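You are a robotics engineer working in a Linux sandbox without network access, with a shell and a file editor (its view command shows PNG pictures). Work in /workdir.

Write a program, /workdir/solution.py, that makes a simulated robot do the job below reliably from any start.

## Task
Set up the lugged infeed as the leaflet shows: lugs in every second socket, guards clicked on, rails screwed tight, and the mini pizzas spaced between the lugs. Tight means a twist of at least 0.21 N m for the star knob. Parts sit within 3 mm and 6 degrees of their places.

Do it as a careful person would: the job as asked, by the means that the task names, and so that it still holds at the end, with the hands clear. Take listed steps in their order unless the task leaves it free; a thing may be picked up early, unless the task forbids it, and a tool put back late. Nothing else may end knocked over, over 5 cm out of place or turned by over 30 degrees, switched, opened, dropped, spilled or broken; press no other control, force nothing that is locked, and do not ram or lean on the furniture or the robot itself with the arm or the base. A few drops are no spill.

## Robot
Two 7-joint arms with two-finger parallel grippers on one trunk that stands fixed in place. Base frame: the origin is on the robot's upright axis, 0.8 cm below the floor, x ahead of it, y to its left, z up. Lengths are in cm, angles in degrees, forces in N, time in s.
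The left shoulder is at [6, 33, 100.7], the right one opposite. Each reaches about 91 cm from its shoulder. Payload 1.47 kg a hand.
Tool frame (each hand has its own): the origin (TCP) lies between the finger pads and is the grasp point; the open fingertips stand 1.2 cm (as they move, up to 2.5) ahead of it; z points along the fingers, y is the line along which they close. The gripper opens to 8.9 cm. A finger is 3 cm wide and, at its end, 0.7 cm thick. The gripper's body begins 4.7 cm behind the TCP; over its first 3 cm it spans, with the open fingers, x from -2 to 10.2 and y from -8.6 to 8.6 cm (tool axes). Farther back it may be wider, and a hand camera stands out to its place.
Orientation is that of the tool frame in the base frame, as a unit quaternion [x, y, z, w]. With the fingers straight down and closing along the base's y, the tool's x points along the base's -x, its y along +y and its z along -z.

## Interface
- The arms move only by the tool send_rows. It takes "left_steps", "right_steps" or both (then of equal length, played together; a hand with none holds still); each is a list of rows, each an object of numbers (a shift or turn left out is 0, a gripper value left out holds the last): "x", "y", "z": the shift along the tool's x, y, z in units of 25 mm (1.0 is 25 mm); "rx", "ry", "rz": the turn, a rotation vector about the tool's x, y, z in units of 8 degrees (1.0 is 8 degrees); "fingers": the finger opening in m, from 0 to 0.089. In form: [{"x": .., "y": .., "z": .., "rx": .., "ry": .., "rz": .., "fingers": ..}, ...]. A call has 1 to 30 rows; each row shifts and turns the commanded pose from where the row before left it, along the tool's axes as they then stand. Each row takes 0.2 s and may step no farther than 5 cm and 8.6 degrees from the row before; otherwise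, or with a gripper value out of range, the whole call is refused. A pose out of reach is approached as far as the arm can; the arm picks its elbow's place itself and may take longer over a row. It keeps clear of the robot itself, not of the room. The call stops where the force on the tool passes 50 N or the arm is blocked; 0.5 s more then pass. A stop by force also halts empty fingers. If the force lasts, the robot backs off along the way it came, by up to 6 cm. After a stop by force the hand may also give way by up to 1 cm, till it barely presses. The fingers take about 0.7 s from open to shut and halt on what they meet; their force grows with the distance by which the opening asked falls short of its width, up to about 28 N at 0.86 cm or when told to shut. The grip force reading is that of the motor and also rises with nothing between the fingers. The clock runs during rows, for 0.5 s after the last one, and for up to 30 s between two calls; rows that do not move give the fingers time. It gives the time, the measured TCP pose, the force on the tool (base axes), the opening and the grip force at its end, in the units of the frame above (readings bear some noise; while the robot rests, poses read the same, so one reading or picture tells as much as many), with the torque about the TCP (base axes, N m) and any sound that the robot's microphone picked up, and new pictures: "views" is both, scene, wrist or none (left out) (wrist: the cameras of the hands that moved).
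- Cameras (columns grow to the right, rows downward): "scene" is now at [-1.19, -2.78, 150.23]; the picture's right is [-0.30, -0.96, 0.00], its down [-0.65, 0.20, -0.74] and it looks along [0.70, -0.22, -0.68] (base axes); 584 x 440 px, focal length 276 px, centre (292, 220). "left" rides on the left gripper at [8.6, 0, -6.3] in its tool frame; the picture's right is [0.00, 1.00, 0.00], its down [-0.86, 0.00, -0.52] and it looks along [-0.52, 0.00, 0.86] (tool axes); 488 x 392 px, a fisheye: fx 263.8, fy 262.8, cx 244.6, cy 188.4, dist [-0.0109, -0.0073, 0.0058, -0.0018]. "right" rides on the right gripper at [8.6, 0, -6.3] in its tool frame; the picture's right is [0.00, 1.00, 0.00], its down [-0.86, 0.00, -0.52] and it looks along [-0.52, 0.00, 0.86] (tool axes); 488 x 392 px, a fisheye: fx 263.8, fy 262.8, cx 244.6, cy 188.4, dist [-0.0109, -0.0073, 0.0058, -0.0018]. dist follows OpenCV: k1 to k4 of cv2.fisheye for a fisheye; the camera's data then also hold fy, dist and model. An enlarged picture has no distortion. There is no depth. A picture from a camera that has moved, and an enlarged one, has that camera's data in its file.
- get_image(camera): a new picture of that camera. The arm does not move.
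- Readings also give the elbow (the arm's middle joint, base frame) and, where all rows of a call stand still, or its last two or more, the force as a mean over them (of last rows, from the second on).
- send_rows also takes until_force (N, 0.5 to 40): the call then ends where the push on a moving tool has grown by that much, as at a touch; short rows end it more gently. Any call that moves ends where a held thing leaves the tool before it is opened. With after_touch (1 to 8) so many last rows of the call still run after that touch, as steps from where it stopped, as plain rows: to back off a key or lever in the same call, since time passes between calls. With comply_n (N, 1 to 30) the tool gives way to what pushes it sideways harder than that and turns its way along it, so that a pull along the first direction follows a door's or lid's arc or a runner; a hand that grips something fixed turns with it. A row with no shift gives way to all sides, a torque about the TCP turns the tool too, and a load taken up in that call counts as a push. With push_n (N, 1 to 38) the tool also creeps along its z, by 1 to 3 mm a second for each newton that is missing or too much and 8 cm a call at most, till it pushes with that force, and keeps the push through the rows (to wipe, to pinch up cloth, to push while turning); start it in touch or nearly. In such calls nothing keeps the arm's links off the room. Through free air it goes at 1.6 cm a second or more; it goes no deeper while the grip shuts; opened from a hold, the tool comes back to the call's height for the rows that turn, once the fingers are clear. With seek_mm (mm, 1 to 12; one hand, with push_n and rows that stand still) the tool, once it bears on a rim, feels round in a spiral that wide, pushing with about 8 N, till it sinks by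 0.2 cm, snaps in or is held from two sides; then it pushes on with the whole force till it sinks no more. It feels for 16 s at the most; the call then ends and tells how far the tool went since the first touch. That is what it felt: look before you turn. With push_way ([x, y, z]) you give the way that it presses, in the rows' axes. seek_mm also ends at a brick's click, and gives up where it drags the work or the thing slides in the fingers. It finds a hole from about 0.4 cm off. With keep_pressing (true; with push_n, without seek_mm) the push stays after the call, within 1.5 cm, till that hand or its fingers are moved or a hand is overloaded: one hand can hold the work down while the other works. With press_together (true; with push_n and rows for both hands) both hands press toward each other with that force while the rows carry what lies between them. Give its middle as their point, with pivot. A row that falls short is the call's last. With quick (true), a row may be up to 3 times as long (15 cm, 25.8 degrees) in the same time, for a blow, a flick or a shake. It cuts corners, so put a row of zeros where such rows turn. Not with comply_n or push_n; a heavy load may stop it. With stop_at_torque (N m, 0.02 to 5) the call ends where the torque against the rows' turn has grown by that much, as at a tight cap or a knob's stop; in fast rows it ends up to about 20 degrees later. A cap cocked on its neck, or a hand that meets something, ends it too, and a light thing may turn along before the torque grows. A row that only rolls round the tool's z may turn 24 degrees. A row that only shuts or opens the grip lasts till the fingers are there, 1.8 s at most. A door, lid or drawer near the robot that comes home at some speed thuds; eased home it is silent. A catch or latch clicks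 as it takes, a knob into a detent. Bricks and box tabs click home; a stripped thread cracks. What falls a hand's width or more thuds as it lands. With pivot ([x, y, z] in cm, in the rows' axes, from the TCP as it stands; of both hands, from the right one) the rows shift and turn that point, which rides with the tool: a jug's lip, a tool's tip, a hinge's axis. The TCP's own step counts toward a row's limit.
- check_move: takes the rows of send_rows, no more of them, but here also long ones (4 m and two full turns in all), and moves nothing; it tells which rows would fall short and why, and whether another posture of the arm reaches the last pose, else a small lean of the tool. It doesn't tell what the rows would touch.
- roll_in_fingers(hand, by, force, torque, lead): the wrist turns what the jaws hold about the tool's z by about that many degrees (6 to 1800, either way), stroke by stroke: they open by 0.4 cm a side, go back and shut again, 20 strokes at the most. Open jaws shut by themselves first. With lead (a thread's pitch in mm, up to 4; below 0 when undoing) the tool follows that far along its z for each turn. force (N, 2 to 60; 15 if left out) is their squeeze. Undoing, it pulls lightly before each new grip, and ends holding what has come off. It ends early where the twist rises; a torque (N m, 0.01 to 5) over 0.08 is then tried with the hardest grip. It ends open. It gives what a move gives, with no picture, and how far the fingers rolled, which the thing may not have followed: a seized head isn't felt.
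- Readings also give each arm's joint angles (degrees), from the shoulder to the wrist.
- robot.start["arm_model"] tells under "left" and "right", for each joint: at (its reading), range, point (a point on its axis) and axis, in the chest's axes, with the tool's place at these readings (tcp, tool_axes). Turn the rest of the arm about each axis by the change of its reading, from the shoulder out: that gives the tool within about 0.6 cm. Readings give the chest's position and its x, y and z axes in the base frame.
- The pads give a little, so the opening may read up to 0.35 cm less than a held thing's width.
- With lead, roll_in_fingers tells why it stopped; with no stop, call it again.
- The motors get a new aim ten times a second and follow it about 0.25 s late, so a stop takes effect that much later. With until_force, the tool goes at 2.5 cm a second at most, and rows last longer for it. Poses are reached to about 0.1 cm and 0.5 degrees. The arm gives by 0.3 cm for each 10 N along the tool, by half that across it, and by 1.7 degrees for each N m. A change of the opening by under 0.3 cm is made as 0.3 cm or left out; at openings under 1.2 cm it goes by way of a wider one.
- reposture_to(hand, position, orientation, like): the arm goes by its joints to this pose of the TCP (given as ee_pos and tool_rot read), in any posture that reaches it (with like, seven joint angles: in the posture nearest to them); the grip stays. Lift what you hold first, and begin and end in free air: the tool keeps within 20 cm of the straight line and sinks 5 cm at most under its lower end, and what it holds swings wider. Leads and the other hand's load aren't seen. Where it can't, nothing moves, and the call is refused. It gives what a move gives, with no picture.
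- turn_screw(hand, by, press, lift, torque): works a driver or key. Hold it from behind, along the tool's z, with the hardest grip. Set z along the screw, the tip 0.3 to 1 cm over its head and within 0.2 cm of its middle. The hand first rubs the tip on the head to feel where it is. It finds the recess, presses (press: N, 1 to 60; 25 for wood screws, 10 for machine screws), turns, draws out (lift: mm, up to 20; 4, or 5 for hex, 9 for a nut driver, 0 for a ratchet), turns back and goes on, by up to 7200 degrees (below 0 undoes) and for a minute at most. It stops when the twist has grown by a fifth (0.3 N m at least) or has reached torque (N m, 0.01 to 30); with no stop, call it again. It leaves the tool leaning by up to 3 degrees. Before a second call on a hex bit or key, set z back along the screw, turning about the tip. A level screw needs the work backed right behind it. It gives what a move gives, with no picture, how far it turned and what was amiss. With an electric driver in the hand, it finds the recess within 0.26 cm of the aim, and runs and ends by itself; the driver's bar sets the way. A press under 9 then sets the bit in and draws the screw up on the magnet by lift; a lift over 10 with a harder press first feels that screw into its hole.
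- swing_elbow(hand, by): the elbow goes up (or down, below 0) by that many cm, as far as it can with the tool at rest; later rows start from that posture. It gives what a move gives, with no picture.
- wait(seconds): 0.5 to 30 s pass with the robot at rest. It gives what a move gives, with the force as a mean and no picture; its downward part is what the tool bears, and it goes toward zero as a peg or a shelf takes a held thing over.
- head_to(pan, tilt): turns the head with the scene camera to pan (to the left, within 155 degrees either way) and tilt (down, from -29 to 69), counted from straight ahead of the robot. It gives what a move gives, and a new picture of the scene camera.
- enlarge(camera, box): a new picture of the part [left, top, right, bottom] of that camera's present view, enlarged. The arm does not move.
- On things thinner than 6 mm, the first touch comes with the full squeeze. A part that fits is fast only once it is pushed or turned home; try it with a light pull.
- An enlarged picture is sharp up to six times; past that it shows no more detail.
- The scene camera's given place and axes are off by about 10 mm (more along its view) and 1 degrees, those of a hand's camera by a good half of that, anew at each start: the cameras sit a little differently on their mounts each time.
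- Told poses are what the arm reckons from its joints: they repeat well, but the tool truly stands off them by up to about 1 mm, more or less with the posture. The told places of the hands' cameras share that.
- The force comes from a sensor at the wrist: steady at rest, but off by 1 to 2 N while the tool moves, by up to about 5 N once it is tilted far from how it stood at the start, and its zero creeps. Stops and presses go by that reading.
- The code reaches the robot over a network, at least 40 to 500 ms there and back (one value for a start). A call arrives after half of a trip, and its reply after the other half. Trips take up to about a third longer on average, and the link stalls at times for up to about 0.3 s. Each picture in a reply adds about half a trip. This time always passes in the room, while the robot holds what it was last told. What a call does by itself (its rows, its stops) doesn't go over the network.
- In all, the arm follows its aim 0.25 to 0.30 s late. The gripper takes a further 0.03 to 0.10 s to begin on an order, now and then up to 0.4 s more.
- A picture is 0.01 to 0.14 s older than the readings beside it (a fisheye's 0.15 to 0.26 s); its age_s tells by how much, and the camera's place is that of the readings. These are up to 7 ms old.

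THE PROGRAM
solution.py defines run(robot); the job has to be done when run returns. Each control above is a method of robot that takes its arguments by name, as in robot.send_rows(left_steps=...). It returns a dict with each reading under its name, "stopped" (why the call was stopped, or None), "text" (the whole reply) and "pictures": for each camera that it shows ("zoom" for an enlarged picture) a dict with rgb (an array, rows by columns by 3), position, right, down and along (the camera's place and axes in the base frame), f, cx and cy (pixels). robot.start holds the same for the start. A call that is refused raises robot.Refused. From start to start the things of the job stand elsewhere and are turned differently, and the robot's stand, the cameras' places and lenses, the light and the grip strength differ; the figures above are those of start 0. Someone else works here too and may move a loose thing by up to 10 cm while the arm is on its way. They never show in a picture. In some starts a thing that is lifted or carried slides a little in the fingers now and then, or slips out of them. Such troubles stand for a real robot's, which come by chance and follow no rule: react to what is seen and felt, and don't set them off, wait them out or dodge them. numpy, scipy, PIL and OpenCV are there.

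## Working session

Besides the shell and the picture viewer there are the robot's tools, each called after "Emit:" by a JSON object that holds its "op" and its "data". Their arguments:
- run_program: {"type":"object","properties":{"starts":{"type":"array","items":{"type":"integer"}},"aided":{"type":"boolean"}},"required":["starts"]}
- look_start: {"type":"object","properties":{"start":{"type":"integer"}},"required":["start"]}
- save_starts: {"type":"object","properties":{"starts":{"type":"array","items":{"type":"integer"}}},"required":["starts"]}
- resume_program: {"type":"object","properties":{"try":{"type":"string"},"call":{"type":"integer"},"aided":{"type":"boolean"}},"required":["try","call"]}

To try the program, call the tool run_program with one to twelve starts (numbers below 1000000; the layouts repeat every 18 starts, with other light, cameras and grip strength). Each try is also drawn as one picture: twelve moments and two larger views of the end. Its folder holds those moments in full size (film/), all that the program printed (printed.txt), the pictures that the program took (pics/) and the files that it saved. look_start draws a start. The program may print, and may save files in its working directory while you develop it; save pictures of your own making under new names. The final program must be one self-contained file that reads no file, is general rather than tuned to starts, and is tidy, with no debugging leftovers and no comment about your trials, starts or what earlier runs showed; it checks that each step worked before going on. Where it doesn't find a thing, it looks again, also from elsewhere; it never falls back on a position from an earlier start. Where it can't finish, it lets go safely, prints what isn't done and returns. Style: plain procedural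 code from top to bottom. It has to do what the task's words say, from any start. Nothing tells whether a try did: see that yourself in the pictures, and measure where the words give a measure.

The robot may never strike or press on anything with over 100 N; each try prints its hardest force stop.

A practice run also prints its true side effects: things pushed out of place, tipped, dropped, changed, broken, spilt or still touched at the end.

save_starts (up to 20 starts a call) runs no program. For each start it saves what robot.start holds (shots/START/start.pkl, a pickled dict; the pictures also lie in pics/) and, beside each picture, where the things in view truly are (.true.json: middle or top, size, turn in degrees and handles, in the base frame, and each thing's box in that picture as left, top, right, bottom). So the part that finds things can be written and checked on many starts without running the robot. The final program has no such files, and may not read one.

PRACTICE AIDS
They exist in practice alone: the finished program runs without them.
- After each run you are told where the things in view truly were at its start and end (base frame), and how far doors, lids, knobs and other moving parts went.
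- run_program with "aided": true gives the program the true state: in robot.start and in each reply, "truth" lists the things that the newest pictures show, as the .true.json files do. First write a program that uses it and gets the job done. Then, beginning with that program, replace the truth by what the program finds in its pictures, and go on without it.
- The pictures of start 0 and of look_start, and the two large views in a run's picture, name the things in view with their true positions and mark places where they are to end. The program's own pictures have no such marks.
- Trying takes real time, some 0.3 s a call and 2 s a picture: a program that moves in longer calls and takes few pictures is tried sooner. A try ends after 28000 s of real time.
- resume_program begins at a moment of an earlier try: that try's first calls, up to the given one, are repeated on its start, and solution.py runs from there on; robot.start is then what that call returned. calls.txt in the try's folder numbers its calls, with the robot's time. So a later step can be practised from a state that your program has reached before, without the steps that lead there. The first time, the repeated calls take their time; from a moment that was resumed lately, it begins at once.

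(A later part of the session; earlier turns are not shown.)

Emit:
{"op": "run_program", "data": {"starts": [1,2,5,17], "aided": true}}

```text
start 1: the program ran to its end; ended at 195 s after 142 calls; force stops 0; side effects: none; picture: runs/012_start1/film.png
truly, at the start (base frame, cm): pusher lug middle [58.9, 36.3, 76.5], turned -91.0 degrees; pusher lug middle [58.8, 31.3, 76.5], turned -91.0 degrees; pusher lug middle [63.4, 36.3, 76.5], turned -91.0 degrees; pusher lug middle [63.3, 31.3, 76.5], turned -91.0 degrees; pusher lug middle [67.9, 36.2, 76.5], turned -91.0 degrees; pusher lug middle [67.8, 31.2, 76.5], turned -91.0 degrees; guide rail middle [82.2, 22.4, 74.4], turned -99.0 degrees; guide rail middle [83.6, -33.1, 74.4], turned -89.0 degrees; pepperoni mini pizza middle [57.1, -46.5, 75.3], turned -90.0 degrees; spinach mini pizza middle [73.1, -54.6, 75.3], turned -40.0 degrees; pepperoni mini pizza middle [57.1, -54.5, 75.3], turned 10.0 degrees; spinach mini pizza middle [65.1, -46.6, 75.3], turned 60.0 degrees; pepperoni mini pizza middle [73.1, -46.6, 75.3], turned 110.0 degrees; sprocket guard middle [54.8, 14.0, 74.6], turned -85.0 degrees; sprocket guard middle [51.8, -26.8, 74.6], turned -88.0 degrees; star knob middle [55.3, 24.2, 74.9], turned 88.0 degrees
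truly, at the end (base frame, cm): pusher lug middle [58.9, 36.3, 76.5], turned -91.0 degrees; pusher lug middle [58.9, 31.2, 76.5], turned -91.0 degrees; pusher lug middle [63.4, 36.3, 76.5], turned -91.0 degrees; pusher lug middle [63.3, 31.3, 76.5], turned -91.0 degrees; pusher lug middle [67.9, 36.2, 76.5], turned -91.0 degrees; pusher lug middle [67.8, 31.2, 76.5], turned -91.0 degrees; guide rail middle [82.2, 22.4, 74.4], turned -99.0 degrees; guide rail middle [83.6, -33.1, 74.4], turned -89.0 degrees; pepperoni mini pizza middle [57.2, -46.4, 75.3], turned -90.0 degrees; spinach mini pizza middle [73.1, -54.6, 75.3], turned -40.0 degrees; pepperoni mini pizza middle [57.1, -54.5, 75.3], turned 10.0 degrees; spinach mini pizza middle [65.1, -46.6, 75.3], turned 60.0 degrees; pepperoni mini pizza middle [73.1, -46.6, 75.3], turned 110.0 degrees; sprocket guard middle [56.0, 14.1, 74.6], turned -86.0 degrees; sprocket guard middle [50.2, -26.9, 74.6], turned -88.0 degrees; star knob middle [55.4, 24.1, 74.9], turned 88.0 degrees
left [-41.5, 16.8, -1.0, 92.1, 0.2, 71.2, 0.0] None
right [-3.9, 27.9, -59.6, 91.3, 25.1, 75.2, -16.5] None
  down guard stopped in row 1 (left hand): the force on the tool changed by as much as was asked; the commanded pose now lies on the row's line, as far along as the tool got [-36.6, 48.2, 67.1, 112.0, -54.8, 58.0, -28.0] [ 0.29 -0.16  3.82]
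  SLIP guard 0 [ 0.16 -0.43  5.21] 0 0.0 22.5 None []
  SLIP guard 1 [-14.     1.2    5.22] 0 0.0 22.9 None []
  SLIP guard 2 [ 0.12 -0.48  5.22] 0 0.0 22.5 None []
  down knob stopped in row 1 (left hand): the force on the tool changed by as much as was asked; the commanded pose now lies on the row's line, as far along as the tool got [-50.8, 42.3, 67.3, 117.6, -49.4, 55.0, -18.4] [-0.02 -0.02  3.28]
  SLIP knob 0 [0.12 0.06 5.75] 0 0.0 23.1 None []
  SLIP knob 1 [-13.6   -4.2    5.72] 0 0.0 22.6 None []
  SLIP knob 2 [ 0.06 -0.09  5.76] 0 0.0 22.7 None []
  view wide None [36.9, -1.1, -23.0, 130.4, -21.6, 21.6, 32.8] [-0.17  0.08  0.25]
  view cal None [18.1, 11.4, -7.3, 127.8, -12.2, 16.3, 23.0] [-0.06  0.11  0.3 ]
  view cal None [27.2, 33.9, -19.3, 84.1, 6.4, 64.5, 98.8] [-0.1   0.05  0.33]
  view cal None [-4.9, 30.7, 14.8, 88.7, -3.0, 60.4, -79.9] [-0.05  0.12  0.34]
  down pizza None [-10.4, 27.6, -4.5, 114.9, 3.9, 37.4, -16.9] [0.1  0.11 0.21]
  SLIP pizza 1 [ 0.04 -0.23  0.05] 0 4.88 2.6 None []
  down knob None [46.9, 74.9, 10.5, 25.6, -10.8, 71.0, -66.6] [0.19 0.51 4.  ]
  SLIP knob 0 [-0.01 -0.    8.9 ] 0 0.0 22.9 None []
  SLIP knob 1 [-0.27 -0.22  9.05] 0 0.0 22.8 None []
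  SLIP knob 2 [10.54  9.35  9.05] 0 0.0 22.7 None []
  down guard stopped in row 1 (right hand): the force on the tool changed by as much as was asked; the commanded pose now lies on the row's line, as far along as the tool got [11.0, 18.1, -19.4, 137.8, 34.9, 23.5, 48.4] [ -2.43 -12.92  -1.35]
  SLIP guard 0 [4.27 1.32 2.05] 0 0.0 22.5 stopped in row 3 (right hand): the held thing left the tool; the commanded pose is now the measured one []
  SLIP guard 1 [-14.27   1.2    8.21] 0 0.0 22.6 None []
  SLIP guard 2 [12.71  2.96  8.3 ] 0 0.0 22.3 None []

start 2: the program ran to its end; ended at 219 s after 142 calls; force stops 0; side effects: none; picture: runs/012_start2/film.png
truly, at the start (base frame, cm): pusher lug middle [57.8, 41.1, 76.1], turned -87.0 degrees; pusher lug middle [58.0, 36.1, 76.1], turned -87.0 degrees; pusher lug middle [62.3, 41.3, 76.1], turned -87.0 degrees; pusher lug middle [62.5, 36.3, 76.1], turned -87.0 degrees; pusher lug middle [66.7, 41.6, 76.1], turned -87.0 degrees; pusher lug middle [67.0, 36.6, 76.1], turned -87.0 degrees; guide rail middle [81.5, 28.2, 73.9], turned -78.0 degrees; guide rail middle [88.1, -20.7, 73.9], turned -88.0 degrees; pepperoni mini pizza middle [61.6, -42.8, 74.8], turned -90.0 degrees; spinach mini pizza middle [77.6, -50.8, 74.8], turned -40.0 degrees; pepperoni mini pizza middle [61.6, -50.8, 74.8], turned 10.0 degrees; spinach mini pizza middle [69.6, -42.8, 74.8], turned 60.0 degrees; pepperoni mini pizza middle [77.6, -42.8, 74.8], turned 110.0 degrees; sprocket guard middle [55.0, 17.1, 74.2], turned -70.0 degrees; sprocket guard middle [57.5, -15.2, 74.2], turned -84.0 degrees; star knob middle [51.7, 26.8, 74.5], turned -160.0 degrees
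truly, at the end (base frame, cm): pusher lug middle [57.8, 41.1, 76.1], turned -87.0 degrees; pusher lug middle [58.0, 36.2, 76.1], turned -87.0 degrees; pusher lug middle [62.3, 41.3, 76.1], turned -87.0 degrees; pusher lug middle [62.5, 36.3, 76.1], turned -87.0 degrees; pusher lug middle [66.7, 41.6, 76.1], turned -87.0 degrees; pusher lug middle [67.0, 36.6, 76.1], turned -87.0 degrees; guide rail middle [81.5, 28.2, 73.9], turned -78.0 degrees; guide rail middle [88.1, -20.7, 73.9], turned -88.0 degrees; pepperoni mini pizza middle [61.6, -42.8, 74.8], turned -90.0 degrees; spinach mini pizza middle [77.6, -50.8, 74.8], turned -40.0 degrees; pepperoni mini pizza middle [61.6, -50.8, 74.8], turned 10.0 degrees; spinach mini pizza middle [69.6, -42.8, 74.8], turned 60.0 degrees; pepperoni mini pizza middle [77.6, -42.8, 74.8], turned 110.0 degrees; sprocket guard middle [56.1, 17.4, 74.2], turned -71.0 degrees; sprocket guard middle [57.5, -15.2, 74.2], turned -84.0 degrees; star knob middle [51.7, 26.8, 74.5], turned -160.0 degrees
left [-40.8, 16.9, -7.2, 92.3, 2.2, 70.9, -1.4] None
right [-10.2, 22.2, -45.1, 92.1, 16.2, 72.6, -10.9] None
  down guard stopped in row 1 (left hand): the force on the tool changed by as much as was asked; the commanded pose now lies on the row's line, as far along as the tool got [-35.2, 39.6, 58.4, 114.9, -45.6, 50.5, -20.8] [0.43 0.04 3.65]
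  SLIP guard 0 [ 0.15 -0.5   5.41] 0 0.0 21.8 None []
  SLIP guard 1 [-14.19  -1.74   5.4 ] 0 0.0 21.7 None []
  SLIP guard 2 [ 0.08 -0.6   5.4 ] 0 0.0 22.1 None []
  view wide None [26.4, 6.7, -8.6, 122.4, -18.4, 21.9, 30.6] [-0.25  0.09 -0.06]
  view cal None [7.8, 18.7, 7.3, 118.5, -20.9, 19.4, 29.6] [-0.22  0.07 -0.11]
  view cal None [20.4, 42.2, -5.5, 69.8, -1.3, 69.2, 103.5] [-0.23  0.07 -0.1 ]
  view cal None [-8.4, 42.2, 28.9, 75.4, -15.2, 65.8, -73.2] [-0.26  0.08 -0.06]
  down knob None [46.9, 78.3, 28.8, 24.4, -29.3, 72.8, -51.6] [-0.16  0.46  2.37]
  SLIP knob 0 [0.04 0.05 8.97] 0 0.0 20.2 None []
  SLIP knob 1 [-0.21 -0.13  8.99] 0 0.0 20.6 None []
  SLIP knob 2 [12.36  6.86  9.07] 0 0.0 20.6 None []
  down guard stopped in row 1 (right hand): the force on the tool changed by as much as was asked; the commanded pose now lies on the row's line, as far along as the tool got [3.2, 23.7, 1.0, 126.6, 12.4, 25.4, 76.5] [ -1.94 -13.28  -0.54]
  SLIP guard 0 [12.79  3.15  7.6 ] 0 3.08 27.9 None []
  SLIP guard 1 [-5.97  4.89  7.6 ] 0 3.08 28.0 None []
  SLIP guard 2 [12.82  3.1   7.71] 0 3.08 28.1 None []

start 5: the program ran to its end; ended at 207 s after 141 calls; force stops 0; side effects: none; picture: runs/012_start5/film.png
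truly, at the start (base frame, cm): pusher lug middle [56.7, 48.0, 76.7], turned -88.0 degrees; pusher lug middle [56.9, 43.0, 76.7], turned -88.0 degrees; pusher lug middle [61.2, 48.2, 76.7], turned -88.0 degrees; pusher lug middle [61.4, 43.2, 76.7], turned -88.0 degrees; pusher lug middle [65.7, 48.3, 76.7], turned -88.0 degrees; pusher lug middle [65.9, 43.3, 76.7], turned -88.0 degrees; guide rail middle [80.8, 32.9, 74.5], turned -81.0 degrees; guide rail middle [82.1, -19.4, 74.5], turned -88.0 degrees; pepperoni mini pizza middle [56.8, -33.4, 75.4], turned -102.0 degrees; spinach mini pizza middle [70.8, -44.4, 75.4], turned -52.0 degrees; pepperoni mini pizza middle [55.2, -41.2, 75.4], turned -2.0 degrees; spinach mini pizza middle [64.6, -35.0, 75.4], turned 48.0 degrees; pepperoni mini pizza middle [72.5, -36.6, 75.4], turned 98.0 degrees; sprocket guard middle [52.1, 21.5, 74.8], turned -59.0 degrees; sprocket guard middle [52.7, -11.3, 74.8], turned -45.0 degrees; star knob middle [55.0, 2.3, 75.1], turned -67.0 degrees
truly, at the end (base frame, cm): pusher lug middle [56.7, 48.0, 76.7], turned -88.0 degrees; pusher lug middle [56.9, 42.9, 76.7], turned -88.0 degrees; pusher lug middle [61.2, 48.2, 76.7], turned -88.0 degrees; pusher lug middle [61.4, 43.2, 76.7], turned -88.0 degrees; pusher lug middle [65.7, 48.3, 76.7], turned -88.0 degrees; pusher lug middle [65.9, 43.3, 76.7], turned -88.0 degrees; guide rail middle [80.8, 32.9, 74.5], turned -81.0 degrees; guide rail middle [82.1, -19.4, 74.5], turned -88.0 degrees; pepperoni mini pizza middle [56.8, -33.3, 75.4], turned -100.0 degrees; spinach mini pizza middle [70.8, -44.4, 75.4], turned -52.0 degrees; pepperoni mini pizza middle [55.2, -41.2, 75.4], turned -2.0 degrees; spinach mini pizza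 middle [64.6, -35.0, 75.4], turned 48.0 degrees; pepperoni mini pizza middle [72.5, -36.6, 75.4], turned 98.0 degrees; sprocket guard middle [53.4, 16.9, 74.8], turned -120.0 degrees; sprocket guard middle [52.7, -11.4, 74.8], turned -45.0 degrees; star knob middle [56.5, 2.1, 75.1], turned -68.0 degrees
left [-1.8, 30.0, -63.6, 91.1, 27.3, 76.1, -17.9] None
right [10.8, 35.0, -70.8, 90.5, 33.8, 78.9, -21.8] None
  SLIP guard 0 [4.54 0.76 8.97] 0 2.56 2.5 stopped in row 4 (left hand): the held thing left the tool; the commanded pose is now the measured one []
  SLIP guard 1 [-9.2  -3.42  9.03] 0 0.0 21.3 None []
  SLIP guard 2 [4.45 0.61 8.92] 0 0.0 21.6 None []
  down knob stopped in row 1 (left hand): the force on the tool changed by as much as was asked; the commanded pose now lies on the row's line, as far along as the tool got [26.9, 31.6, 5.9, 100.8, -4.2, 47.8, -62.0] [ 0.15 -0.04  3.25]
  SLIP knob 0 [ 0.03 -0.23  5.78] 0 0.0 17.4 None []
  SLIP knob 1 [-13.34   4.89   5.85] 0 0.0 17.5 None []
  SLIP knob 2 [ 0.04 -0.23  5.79] 0 0.0 17.8 None []
  view wide None [102.4, 43.8, -85.9, 116.3, 53.5, 37.7, -9.5] [-0.34  0.09  0.2 ]
  view wide None [85.5, 27.4, -89.0, 123.9, 54.7, 32.9, -39.2] [-0.15 -0.02  0.23]
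  view wide None [138.1, 52.8, -112.5, 148.0, 62.5, 39.3, -19.0] [-0.21 -0.04  0.23]
  view cal None [88.6, 49.1, -74.0, 112.7, 62.5, 39.1, -17.2] [-0.23  0.11  0.27]
  view cal None [57.8, 65.1, -73.6, 63.6, 55.8, 87.1, 86.3] [-0.22  0.06  0.28]
  view cal None [49.4, 48.4, -51.0, 74.3, 42.6, 74.3, -95.6] [-0.22  0.19  0.3 ]
  MOVED knob 0 [55.0, 2.3, 75.1] -67.0 [56.5, 2.1, 75.1] -68.0
  down knob stopped in row 1 (right hand): the force on the tool changed by as much as was asked; the commanded pose now lies on the row's line, as far along as the tool got [73.0, 51.2, -52.1, 88.5, 44.1, 62.0, -72.5] [-0.17  0.04  3.21]
  SLIP knob 0 [ 0.13 -0.07  5.84] 0 0.0 23.1 None []
  SLIP knob 1 [-13.1   -0.61   5.75] 0 0.0 22.7 None []
  SLIP knob 2 [1.16 0.01 5.79] 0 0.0 22.2 None []

start 17: the program ran to its end; ended at 203 s after 139 calls; force stops 0; side effects: none; picture: runs/012_start17/film.png
truly, at the start (base frame, cm): pusher lug middle [72.7, -4.7, 76.3], turned -132.0 degrees; pusher lug middle [69.3, -8.4, 76.3], turned -132.0 degrees; pusher lug middle [76.0, -7.7, 76.3], turned -132.0 degrees; pusher lug middle [72.6, -11.4, 76.3], turned -132.0 degrees; pusher lug middle [79.3, -10.7, 76.3], turned -132.0 degrees; pusher lug middle [76.0, -14.4, 76.3], turned -132.0 degrees; guide rail middle [78.4, -32.6, 74.2], turned -128.0 degrees; guide rail middle [50.8, -69.8, 74.2], turned -130.0 degrees; pepperoni mini pizza middle [13.6, -63.5, 75.1], turned -169.0 degrees; spinach mini pizza middle [21.2, -82.6, 75.1], turned -85.0 degrees; pepperoni mini pizza middle [9.8, -71.4, 75.1], turned -35.0 degrees; spinach mini pizza middle [21.2, -71.3, 75.1], turned 15.0 degrees; pepperoni mini pizza middle [26.9, -76.9, 75.1], turned 65.0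 degrees; sprocket guard middle [48.3, -23.1, 74.4], turned -167.0 degrees; sprocket guard middle [24.2, -47.2, 74.4], turned -132.0 degrees; star knob middle [32.7, -43.7, 74.8], turned -134.0 degrees
truly, at the end (base frame, cm): pusher lug middle [72.7, -4.7, 76.3], turned -132.0 degrees; pusher lug middle [69.2, -8.4, 76.3], turned -132.0 degrees; pusher lug middle [76.0, -7.7, 76.3], turned -132.0 degrees; pusher lug middle [72.6, -11.4, 76.3], turned -132.0 degrees; pusher lug middle [79.3, -10.7, 76.3], turned -132.0 degrees; pusher lug middle [76.0, -14.4, 76.3], turned -132.0 degrees; guide rail middle [78.4, -32.6, 74.2], turned -128.0 degrees; guide rail middle [50.8, -69.8, 74.2], turned -130.0 degrees; pepperoni mini pizza middle [13.6, -63.5, 75.1], turned -169.0 degrees; spinach mini pizza middle [21.2, -82.6, 75.1], turned -85.0 degrees; pepperoni mini pizza middle [9.8, -71.4, 75.1], turned -35.0 degrees; spinach mini pizza middle [21.2, -71.3, 75.1], turned 15.0 degrees; pepperoni mini pizza middle [26.9, -76.9, 75.1], turned 65.0 degrees; sprocket guard middle [48.4, -23.2, 74.4], turned -167.0 degrees; sprocket guard middle [24.2, -47.2, 74.4], turned -132.0 degrees; star knob middle [32.9, -43.7, 74.8], turned -134.0 degrees
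right [-81.5, 17.1, -5.1, 91.8, 1.6, 71.4, -0.9] None
  down knob stopped in row 1 (right hand): the force on the tool changed by as much as was asked; the commanded pose now lies on the row's line, as far along as the tool got [-152.5, 26.9, 123.6, 162.9, -37.0, 38.6, 108.6] [ 0.13 -0.08  3.22]
  SLIP knob 0 [ 0.14 -0.13  5.83] 0 0.0 22.0 None []
  SLIP knob 1 [0.86 6.62 5.71] 0 0.0 21.8 None []
  SLIP knob 2 [ 0.09 -0.16  5.79] 0 0.0 21.6 None []
  view wide None [-175.5, 117.8, 137.2, 173.9, -65.5, 97.5, 34.6] [ 0.53 -9.57  0.92]
  view cal None [-175.5, 117.7, 136.7, 173.9, -65.9, 97.3, 34.6] [-14.73  -2.57   7.55]
  view cal None [-155.4, 70.6, 132.0, 147.5, -52.3, 92.4, 132.9] [-14.88  -2.49   8.07]
  view cal None [-139.8, 101.7, 131.9, 142.4, -62.7, 116.5, -42.1] [-14.84  -2.46   8.06]
  down pizza None [-175.5, 117.8, 128.4, 140.8, -79.6, 129.6, 1.6] [-14.29  -2.99  14.57]
  SLIP pizza 0 [-0.05 -0.01  9.09] 0 4.83 0.1 None []
  SLIP pizza 1 [-2.96 13.9   9.02] 0 4.83 0.2 None []
  SLIP pizza 2 [0.08 0.07 9.03] 0 4.83 0.0 None []
  MOVED knob 0 [32.7, -43.7, 74.8] -134.0 [32.9, -43.7, 74.8] -134.0
  down knob None [-152.6, 102.7, 150.9, 150.6, -41.9, 124.2, -45.7] [-18.96  -6.4   22.97]
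  SLIP knob 0 [-0.05  0.03  9.04] 0 0.0 22.9 None []
  SLIP knob 1 [-10.96  -9.19   9.  ] 0 0.0 22.8 None []
  SLIP knob 2 [-0.12  0.07  9.01] 0 0.0 22.5 None []
  down guard None [-169.8, 98.6, 160.3, 139.0, -32.8, 132.0, 144.1] [-20.08  -2.23  30.45]
  SLIP guard 0 [ 0.04 -0.12  9.11] 0 0.0 20.0 None []
  SLIP guard 1 [14.06  3.05  9.07] 0 0.0 20.0 None []
  SLIP guard 2 [0.21 0.08 9.17] 0 0.0 19.7 None []
```

```bash
cd /workdir && ls && ls runs dev src && cat src/a_base.py
```

```text
dev
pics
runs
shots
solution.py
src
start0
dev:
ba0.npy
ba0.py
ba1.npy
ba1.py
e1.py
e2.py
e3.py
e4.py
e5.py
e6.py
layouts.py
lib0.py
meas.py
mont.py
util.py

runs:
002_start0
003_start0
008_start0
009_start0
010_start0
011_start0
012_start1
012_start17
012_start2
012_start5

src:
a_base.py
"""Sets up the lugged infeed: lugs, guards, rails with their star knobs, then the pizzas.

Lengths are in cm, angles in degrees, poses are 4 x 4 matrices in the base frame.
The bed frame lies on top of the middle socket: x along the chain, y away from the robot.
A part's frame lies in the middle of its foot, with z up when it stands as it is fitted.
"""
from itertools import product
from types import SimpleNamespace

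import cv2
import numpy as np
from numpy.linalg import inv, norm
from scipy import ndimage
from scipy.optimize import least_squares
from scipy.spatial.transform import Rotation

# The infeed, in the bed frame.
TABLE_Z = -4.7
DECK_Z = 0.3
BED_HALF = (31.1, 8.45)
SOCKET_XS = np.arange(-25.0, 26.0, 5.0)
BLOCK_X = 28.9
STUD_X, STUD_Y, STUD_TOP = 15.0, 6.55, 1.6

# The robot.
SHOULDERS = {"left": (6.0, 33.0, 100.7), "right": (6.0, -33.0, 100.7)}
WRIST_BACK, WRIST_SIDE = 24.7, 7.6
MAX_STRETCH = 64.0
FULL_OPENING = 8.9
UP = np.array([0.0, 0.0, 1.0])


class Unfinished(Exception):
    """A step of the job could not be done."""


# ---------------------------------------------------------------- poses

def wrap(angle, period=360.0):
    return (angle + period / 2) % period - period / 2


def frame(position=(0, 0, 0), turn=(0, 0, 0)):
    """The pose at a position, turned by a rotation vector."""
    pose = np.eye(4)
    pose[:3, :3] = cv2.Rodrigues(np.radians(np.array(turn, float)))[0]
    pose[:3, 3] = position
    return pose


def upright(position, yaw=0.0):
    return frame(position, (0, 0, yaw))


def shifted(pose, shift):
    return frame(shift) @ pose


def raised(pose, height):
    return shifted(pose, height * UP)


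def turned(pose, turn, about):
    """The pose turned by a rotation vector (base axes) about a point."""
    return frame(about, turn) @ frame(-np.asarray(about)) @ pose


def apply(pose, points):
    return np.asarray(points, float) @ pose[:3, :3].T + pose[:3, 3]


def turn_of(pose):
    return Rotation.from_matrix(pose[:3, :3]).as_rotvec(degrees=True)


def bearing(vector):
    return np.degrees(np.arctan2(vector[1], vector[0]))


def yaw_of(pose):
    return bearing(pose[:3, 0])


def tilt_of(pose):
    return np.degrees(np.arccos(np.clip(pose[2, 2], -1, 1)))


def lean(tilt, toward):
    """The rotation vector that swings hanging fingers out toward a bearing."""
    return tilt * np.array([np.sin(np.radians(toward)), -np.cos(np.radians(toward)), 0.0])


def tool_pose(position, heading, swing=(0, 0, 0)):
    """Fingers down, with the camera side toward the heading, then swung."""
    return frame(position, swing) @ upright((0, 0, 0), heading) @ np.diag([1.0, -1.0, -1.0, 1.0])


def heading_and_swing(pose):
    axis = np.cross(-UP, pose[:3, 2])
    swing = axis / max(norm(axis), 1e-9) * np.degrees(np.arctan2(norm(axis), -pose[2, 2]))
    return yaw_of(frame(turn=-swing) @ pose), swing


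def box(x, y, z):
    """The corners of a box; a single number is a half width."""
    return np.array(list(product(*[(-s, s) if np.isscalar(s) else s for s in (x, y, z)])), float)


# ---------------------------------------------------------------- moving an arm

def make_arm(robot, name):
    arm = SimpleNamespace(robot=robot, name=name, shoulder=np.array(SHOULDERS[name]),
                          lens=robot.start["pictures"][name], mount=np.eye(4), parked=False)
    take_readings(arm, robot.start)
    arm.aim = arm.pose
    arm.camera = inv(arm.pose) @ told_pose(arm.lens)
    arm.gain = np.ones(3)
    return arm


def take_readings(arm, reply):
    turn = Rotation.from_quat(reply[arm.name + "_tool_rot"]).as_rotvec(degrees=True)
    arm.pose = frame(reply[arm.name + "_ee_pos"], turn)
    arm.force = np.array(reply[arm.name + "_wrist_force"])
    arm.torque = np.array(reply[arm.name + "_torque"])
    arm.opening = reply[arm.name + "_opening"]
    arm.squeeze = reply[arm.name + "_grip_force"]
    arm.joints = reply[arm.name + "_joint angles"]
    arm.stopped = reply["stopped"]
    arm.text = reply["text"]


def tip_ahead(opening):
    """How far the fingertips stand ahead of the TCP."""
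    return np.sqrt(5.5 ** 2 - (opening / 2 - 0.9) ** 2) - 3.0


def outward(arm, point):
    return bearing(point - arm.shoulder)


def stretch(arm, pose):
    """The least distance from shoulder to wrist with the tool at this pose."""
    to_wrist = apply(pose, (0, 0, -WRIST_BACK)) - arm.shoulder
    along = to_wrist @ pose[:3, 2]
    return np.hypot(along, norm(to_wrist - along * pose[:3, 2]) - WRIST_SIDE)


def reaches(arm, *poses):
    return all(stretch(arm, pose) <= MAX_STRETCH for pose in poses)


def within_reach(arm, pose):
    """The pose, leant outward as little as the arm needs to get there."""
    position = pose[:3, 3]
    options = [turned(pose, lean(tilt, outward(arm, position)), position) for tilt in range(60)]
    return min(options, key=lambda option: max(stretch(arm, option), MAX_STRETCH + 0.1))


def line(start, end, step=3.5, spin=None):
    """Poses in steps of a row from one pose to another; spin is the change of heading."""
    (heading, swing), (last_heading, last_swing) = heading_and_swing(start), heading_and_swing(end)
    spin = wrap(last_heading - heading) if spin is None else spin
    way = end[:3, 3] - start[:3, 3]
    count = int(np.ceil(max(1, norm(way) / step, (abs(spin) + norm(last_swing - swing)) / 8.3)))
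    return [tool_pose(start[:3, 3] + t * way, heading + t * spin, swing + t * (last_swing - swing))
            for t in np.arange(1, count + 1) / count]


def send(arm, poses, opening=None, **options):
    """Drives the tool through the poses, a row each. False if the arm was stopped."""
    for first in range(0, len(poses), 30):
        path = [arm.aim] + poses[first:first + 30]
        steps = [inv(a) @ b for a, b in zip(path, path[1:])]
        rows = [dict(zip(("x", "y", "z", "rx", "ry", "rz"),
                         np.r_[step[:3, 3] / 2.5, turn_of(step) / 8].round(6).tolist()))
                for step in steps]
        if opening is not None and first == 0:
            rows[0]["fingers"] = round(float(np.clip(opening, 0, FULL_OPENING)) / 100, 5)
        take_readings(arm, arm.robot.send_rows(**{arm.name + "_steps": rows}, **options))
        arm.parked = False
        arm.aim = arm.pose if arm.stopped or "push_n" in options else path[-1]
        if arm.stopped:
            return False
    return True


def move(arm, pose, step=3.5, **options):
    return send(arm, line(arm.aim, pose, step), **options)


def grip(arm, opening):
    send(arm, [arm.aim], opening)


def is_at(arm, pose, distance=0.25, angle=1.0):
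    miss = inv(pose) @ arm.pose
    return norm(miss[:3, 3]) < distance and norm(turn_of(miss)) < angle


def wrist_spin(arm, pose):
    """The change of heading toward a pose that keeps the last joint inside its range."""
    roll = arm.joints[6] * (1 if arm.name == "left" else -1)
    roll -= wrap(outward(arm, pose[:3, 3]) - outward(arm, arm.aim[:3, 3]))
    spin = wrap(heading_and_swing(pose)[0] - heading_and_swing(arm.aim)[0])
    return spin if abs(spin) < 20 else wrap(roll + spin) - roll


def travel(arm, pose, height, opening=None, step=3.5):
    """Goes up to a height, across and down to the pose."""
    start = raised(arm.aim, max(0.0, height - arm.aim[2, 3]))
    end = raised(pose, max(0.0, height - pose[2, 3]))
    corners = [arm.aim] + [within_reach(arm, corner) for corner in
                           [start] + line(start, end, step, wrist_spin(arm, pose))] + [pose]
    path = [row for a, b in zip(corners, corners[1:]) for row in line(a, b, step + 0.01)]
    return send(arm, path + [pose], opening)


def told_pose(picture):
    axes = np.column_stack([picture["right"], picture["down"], picture["along"]])
    return frame(picture["position"], Rotation.from_matrix(axes).as_rotvec(degrees=True))
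```

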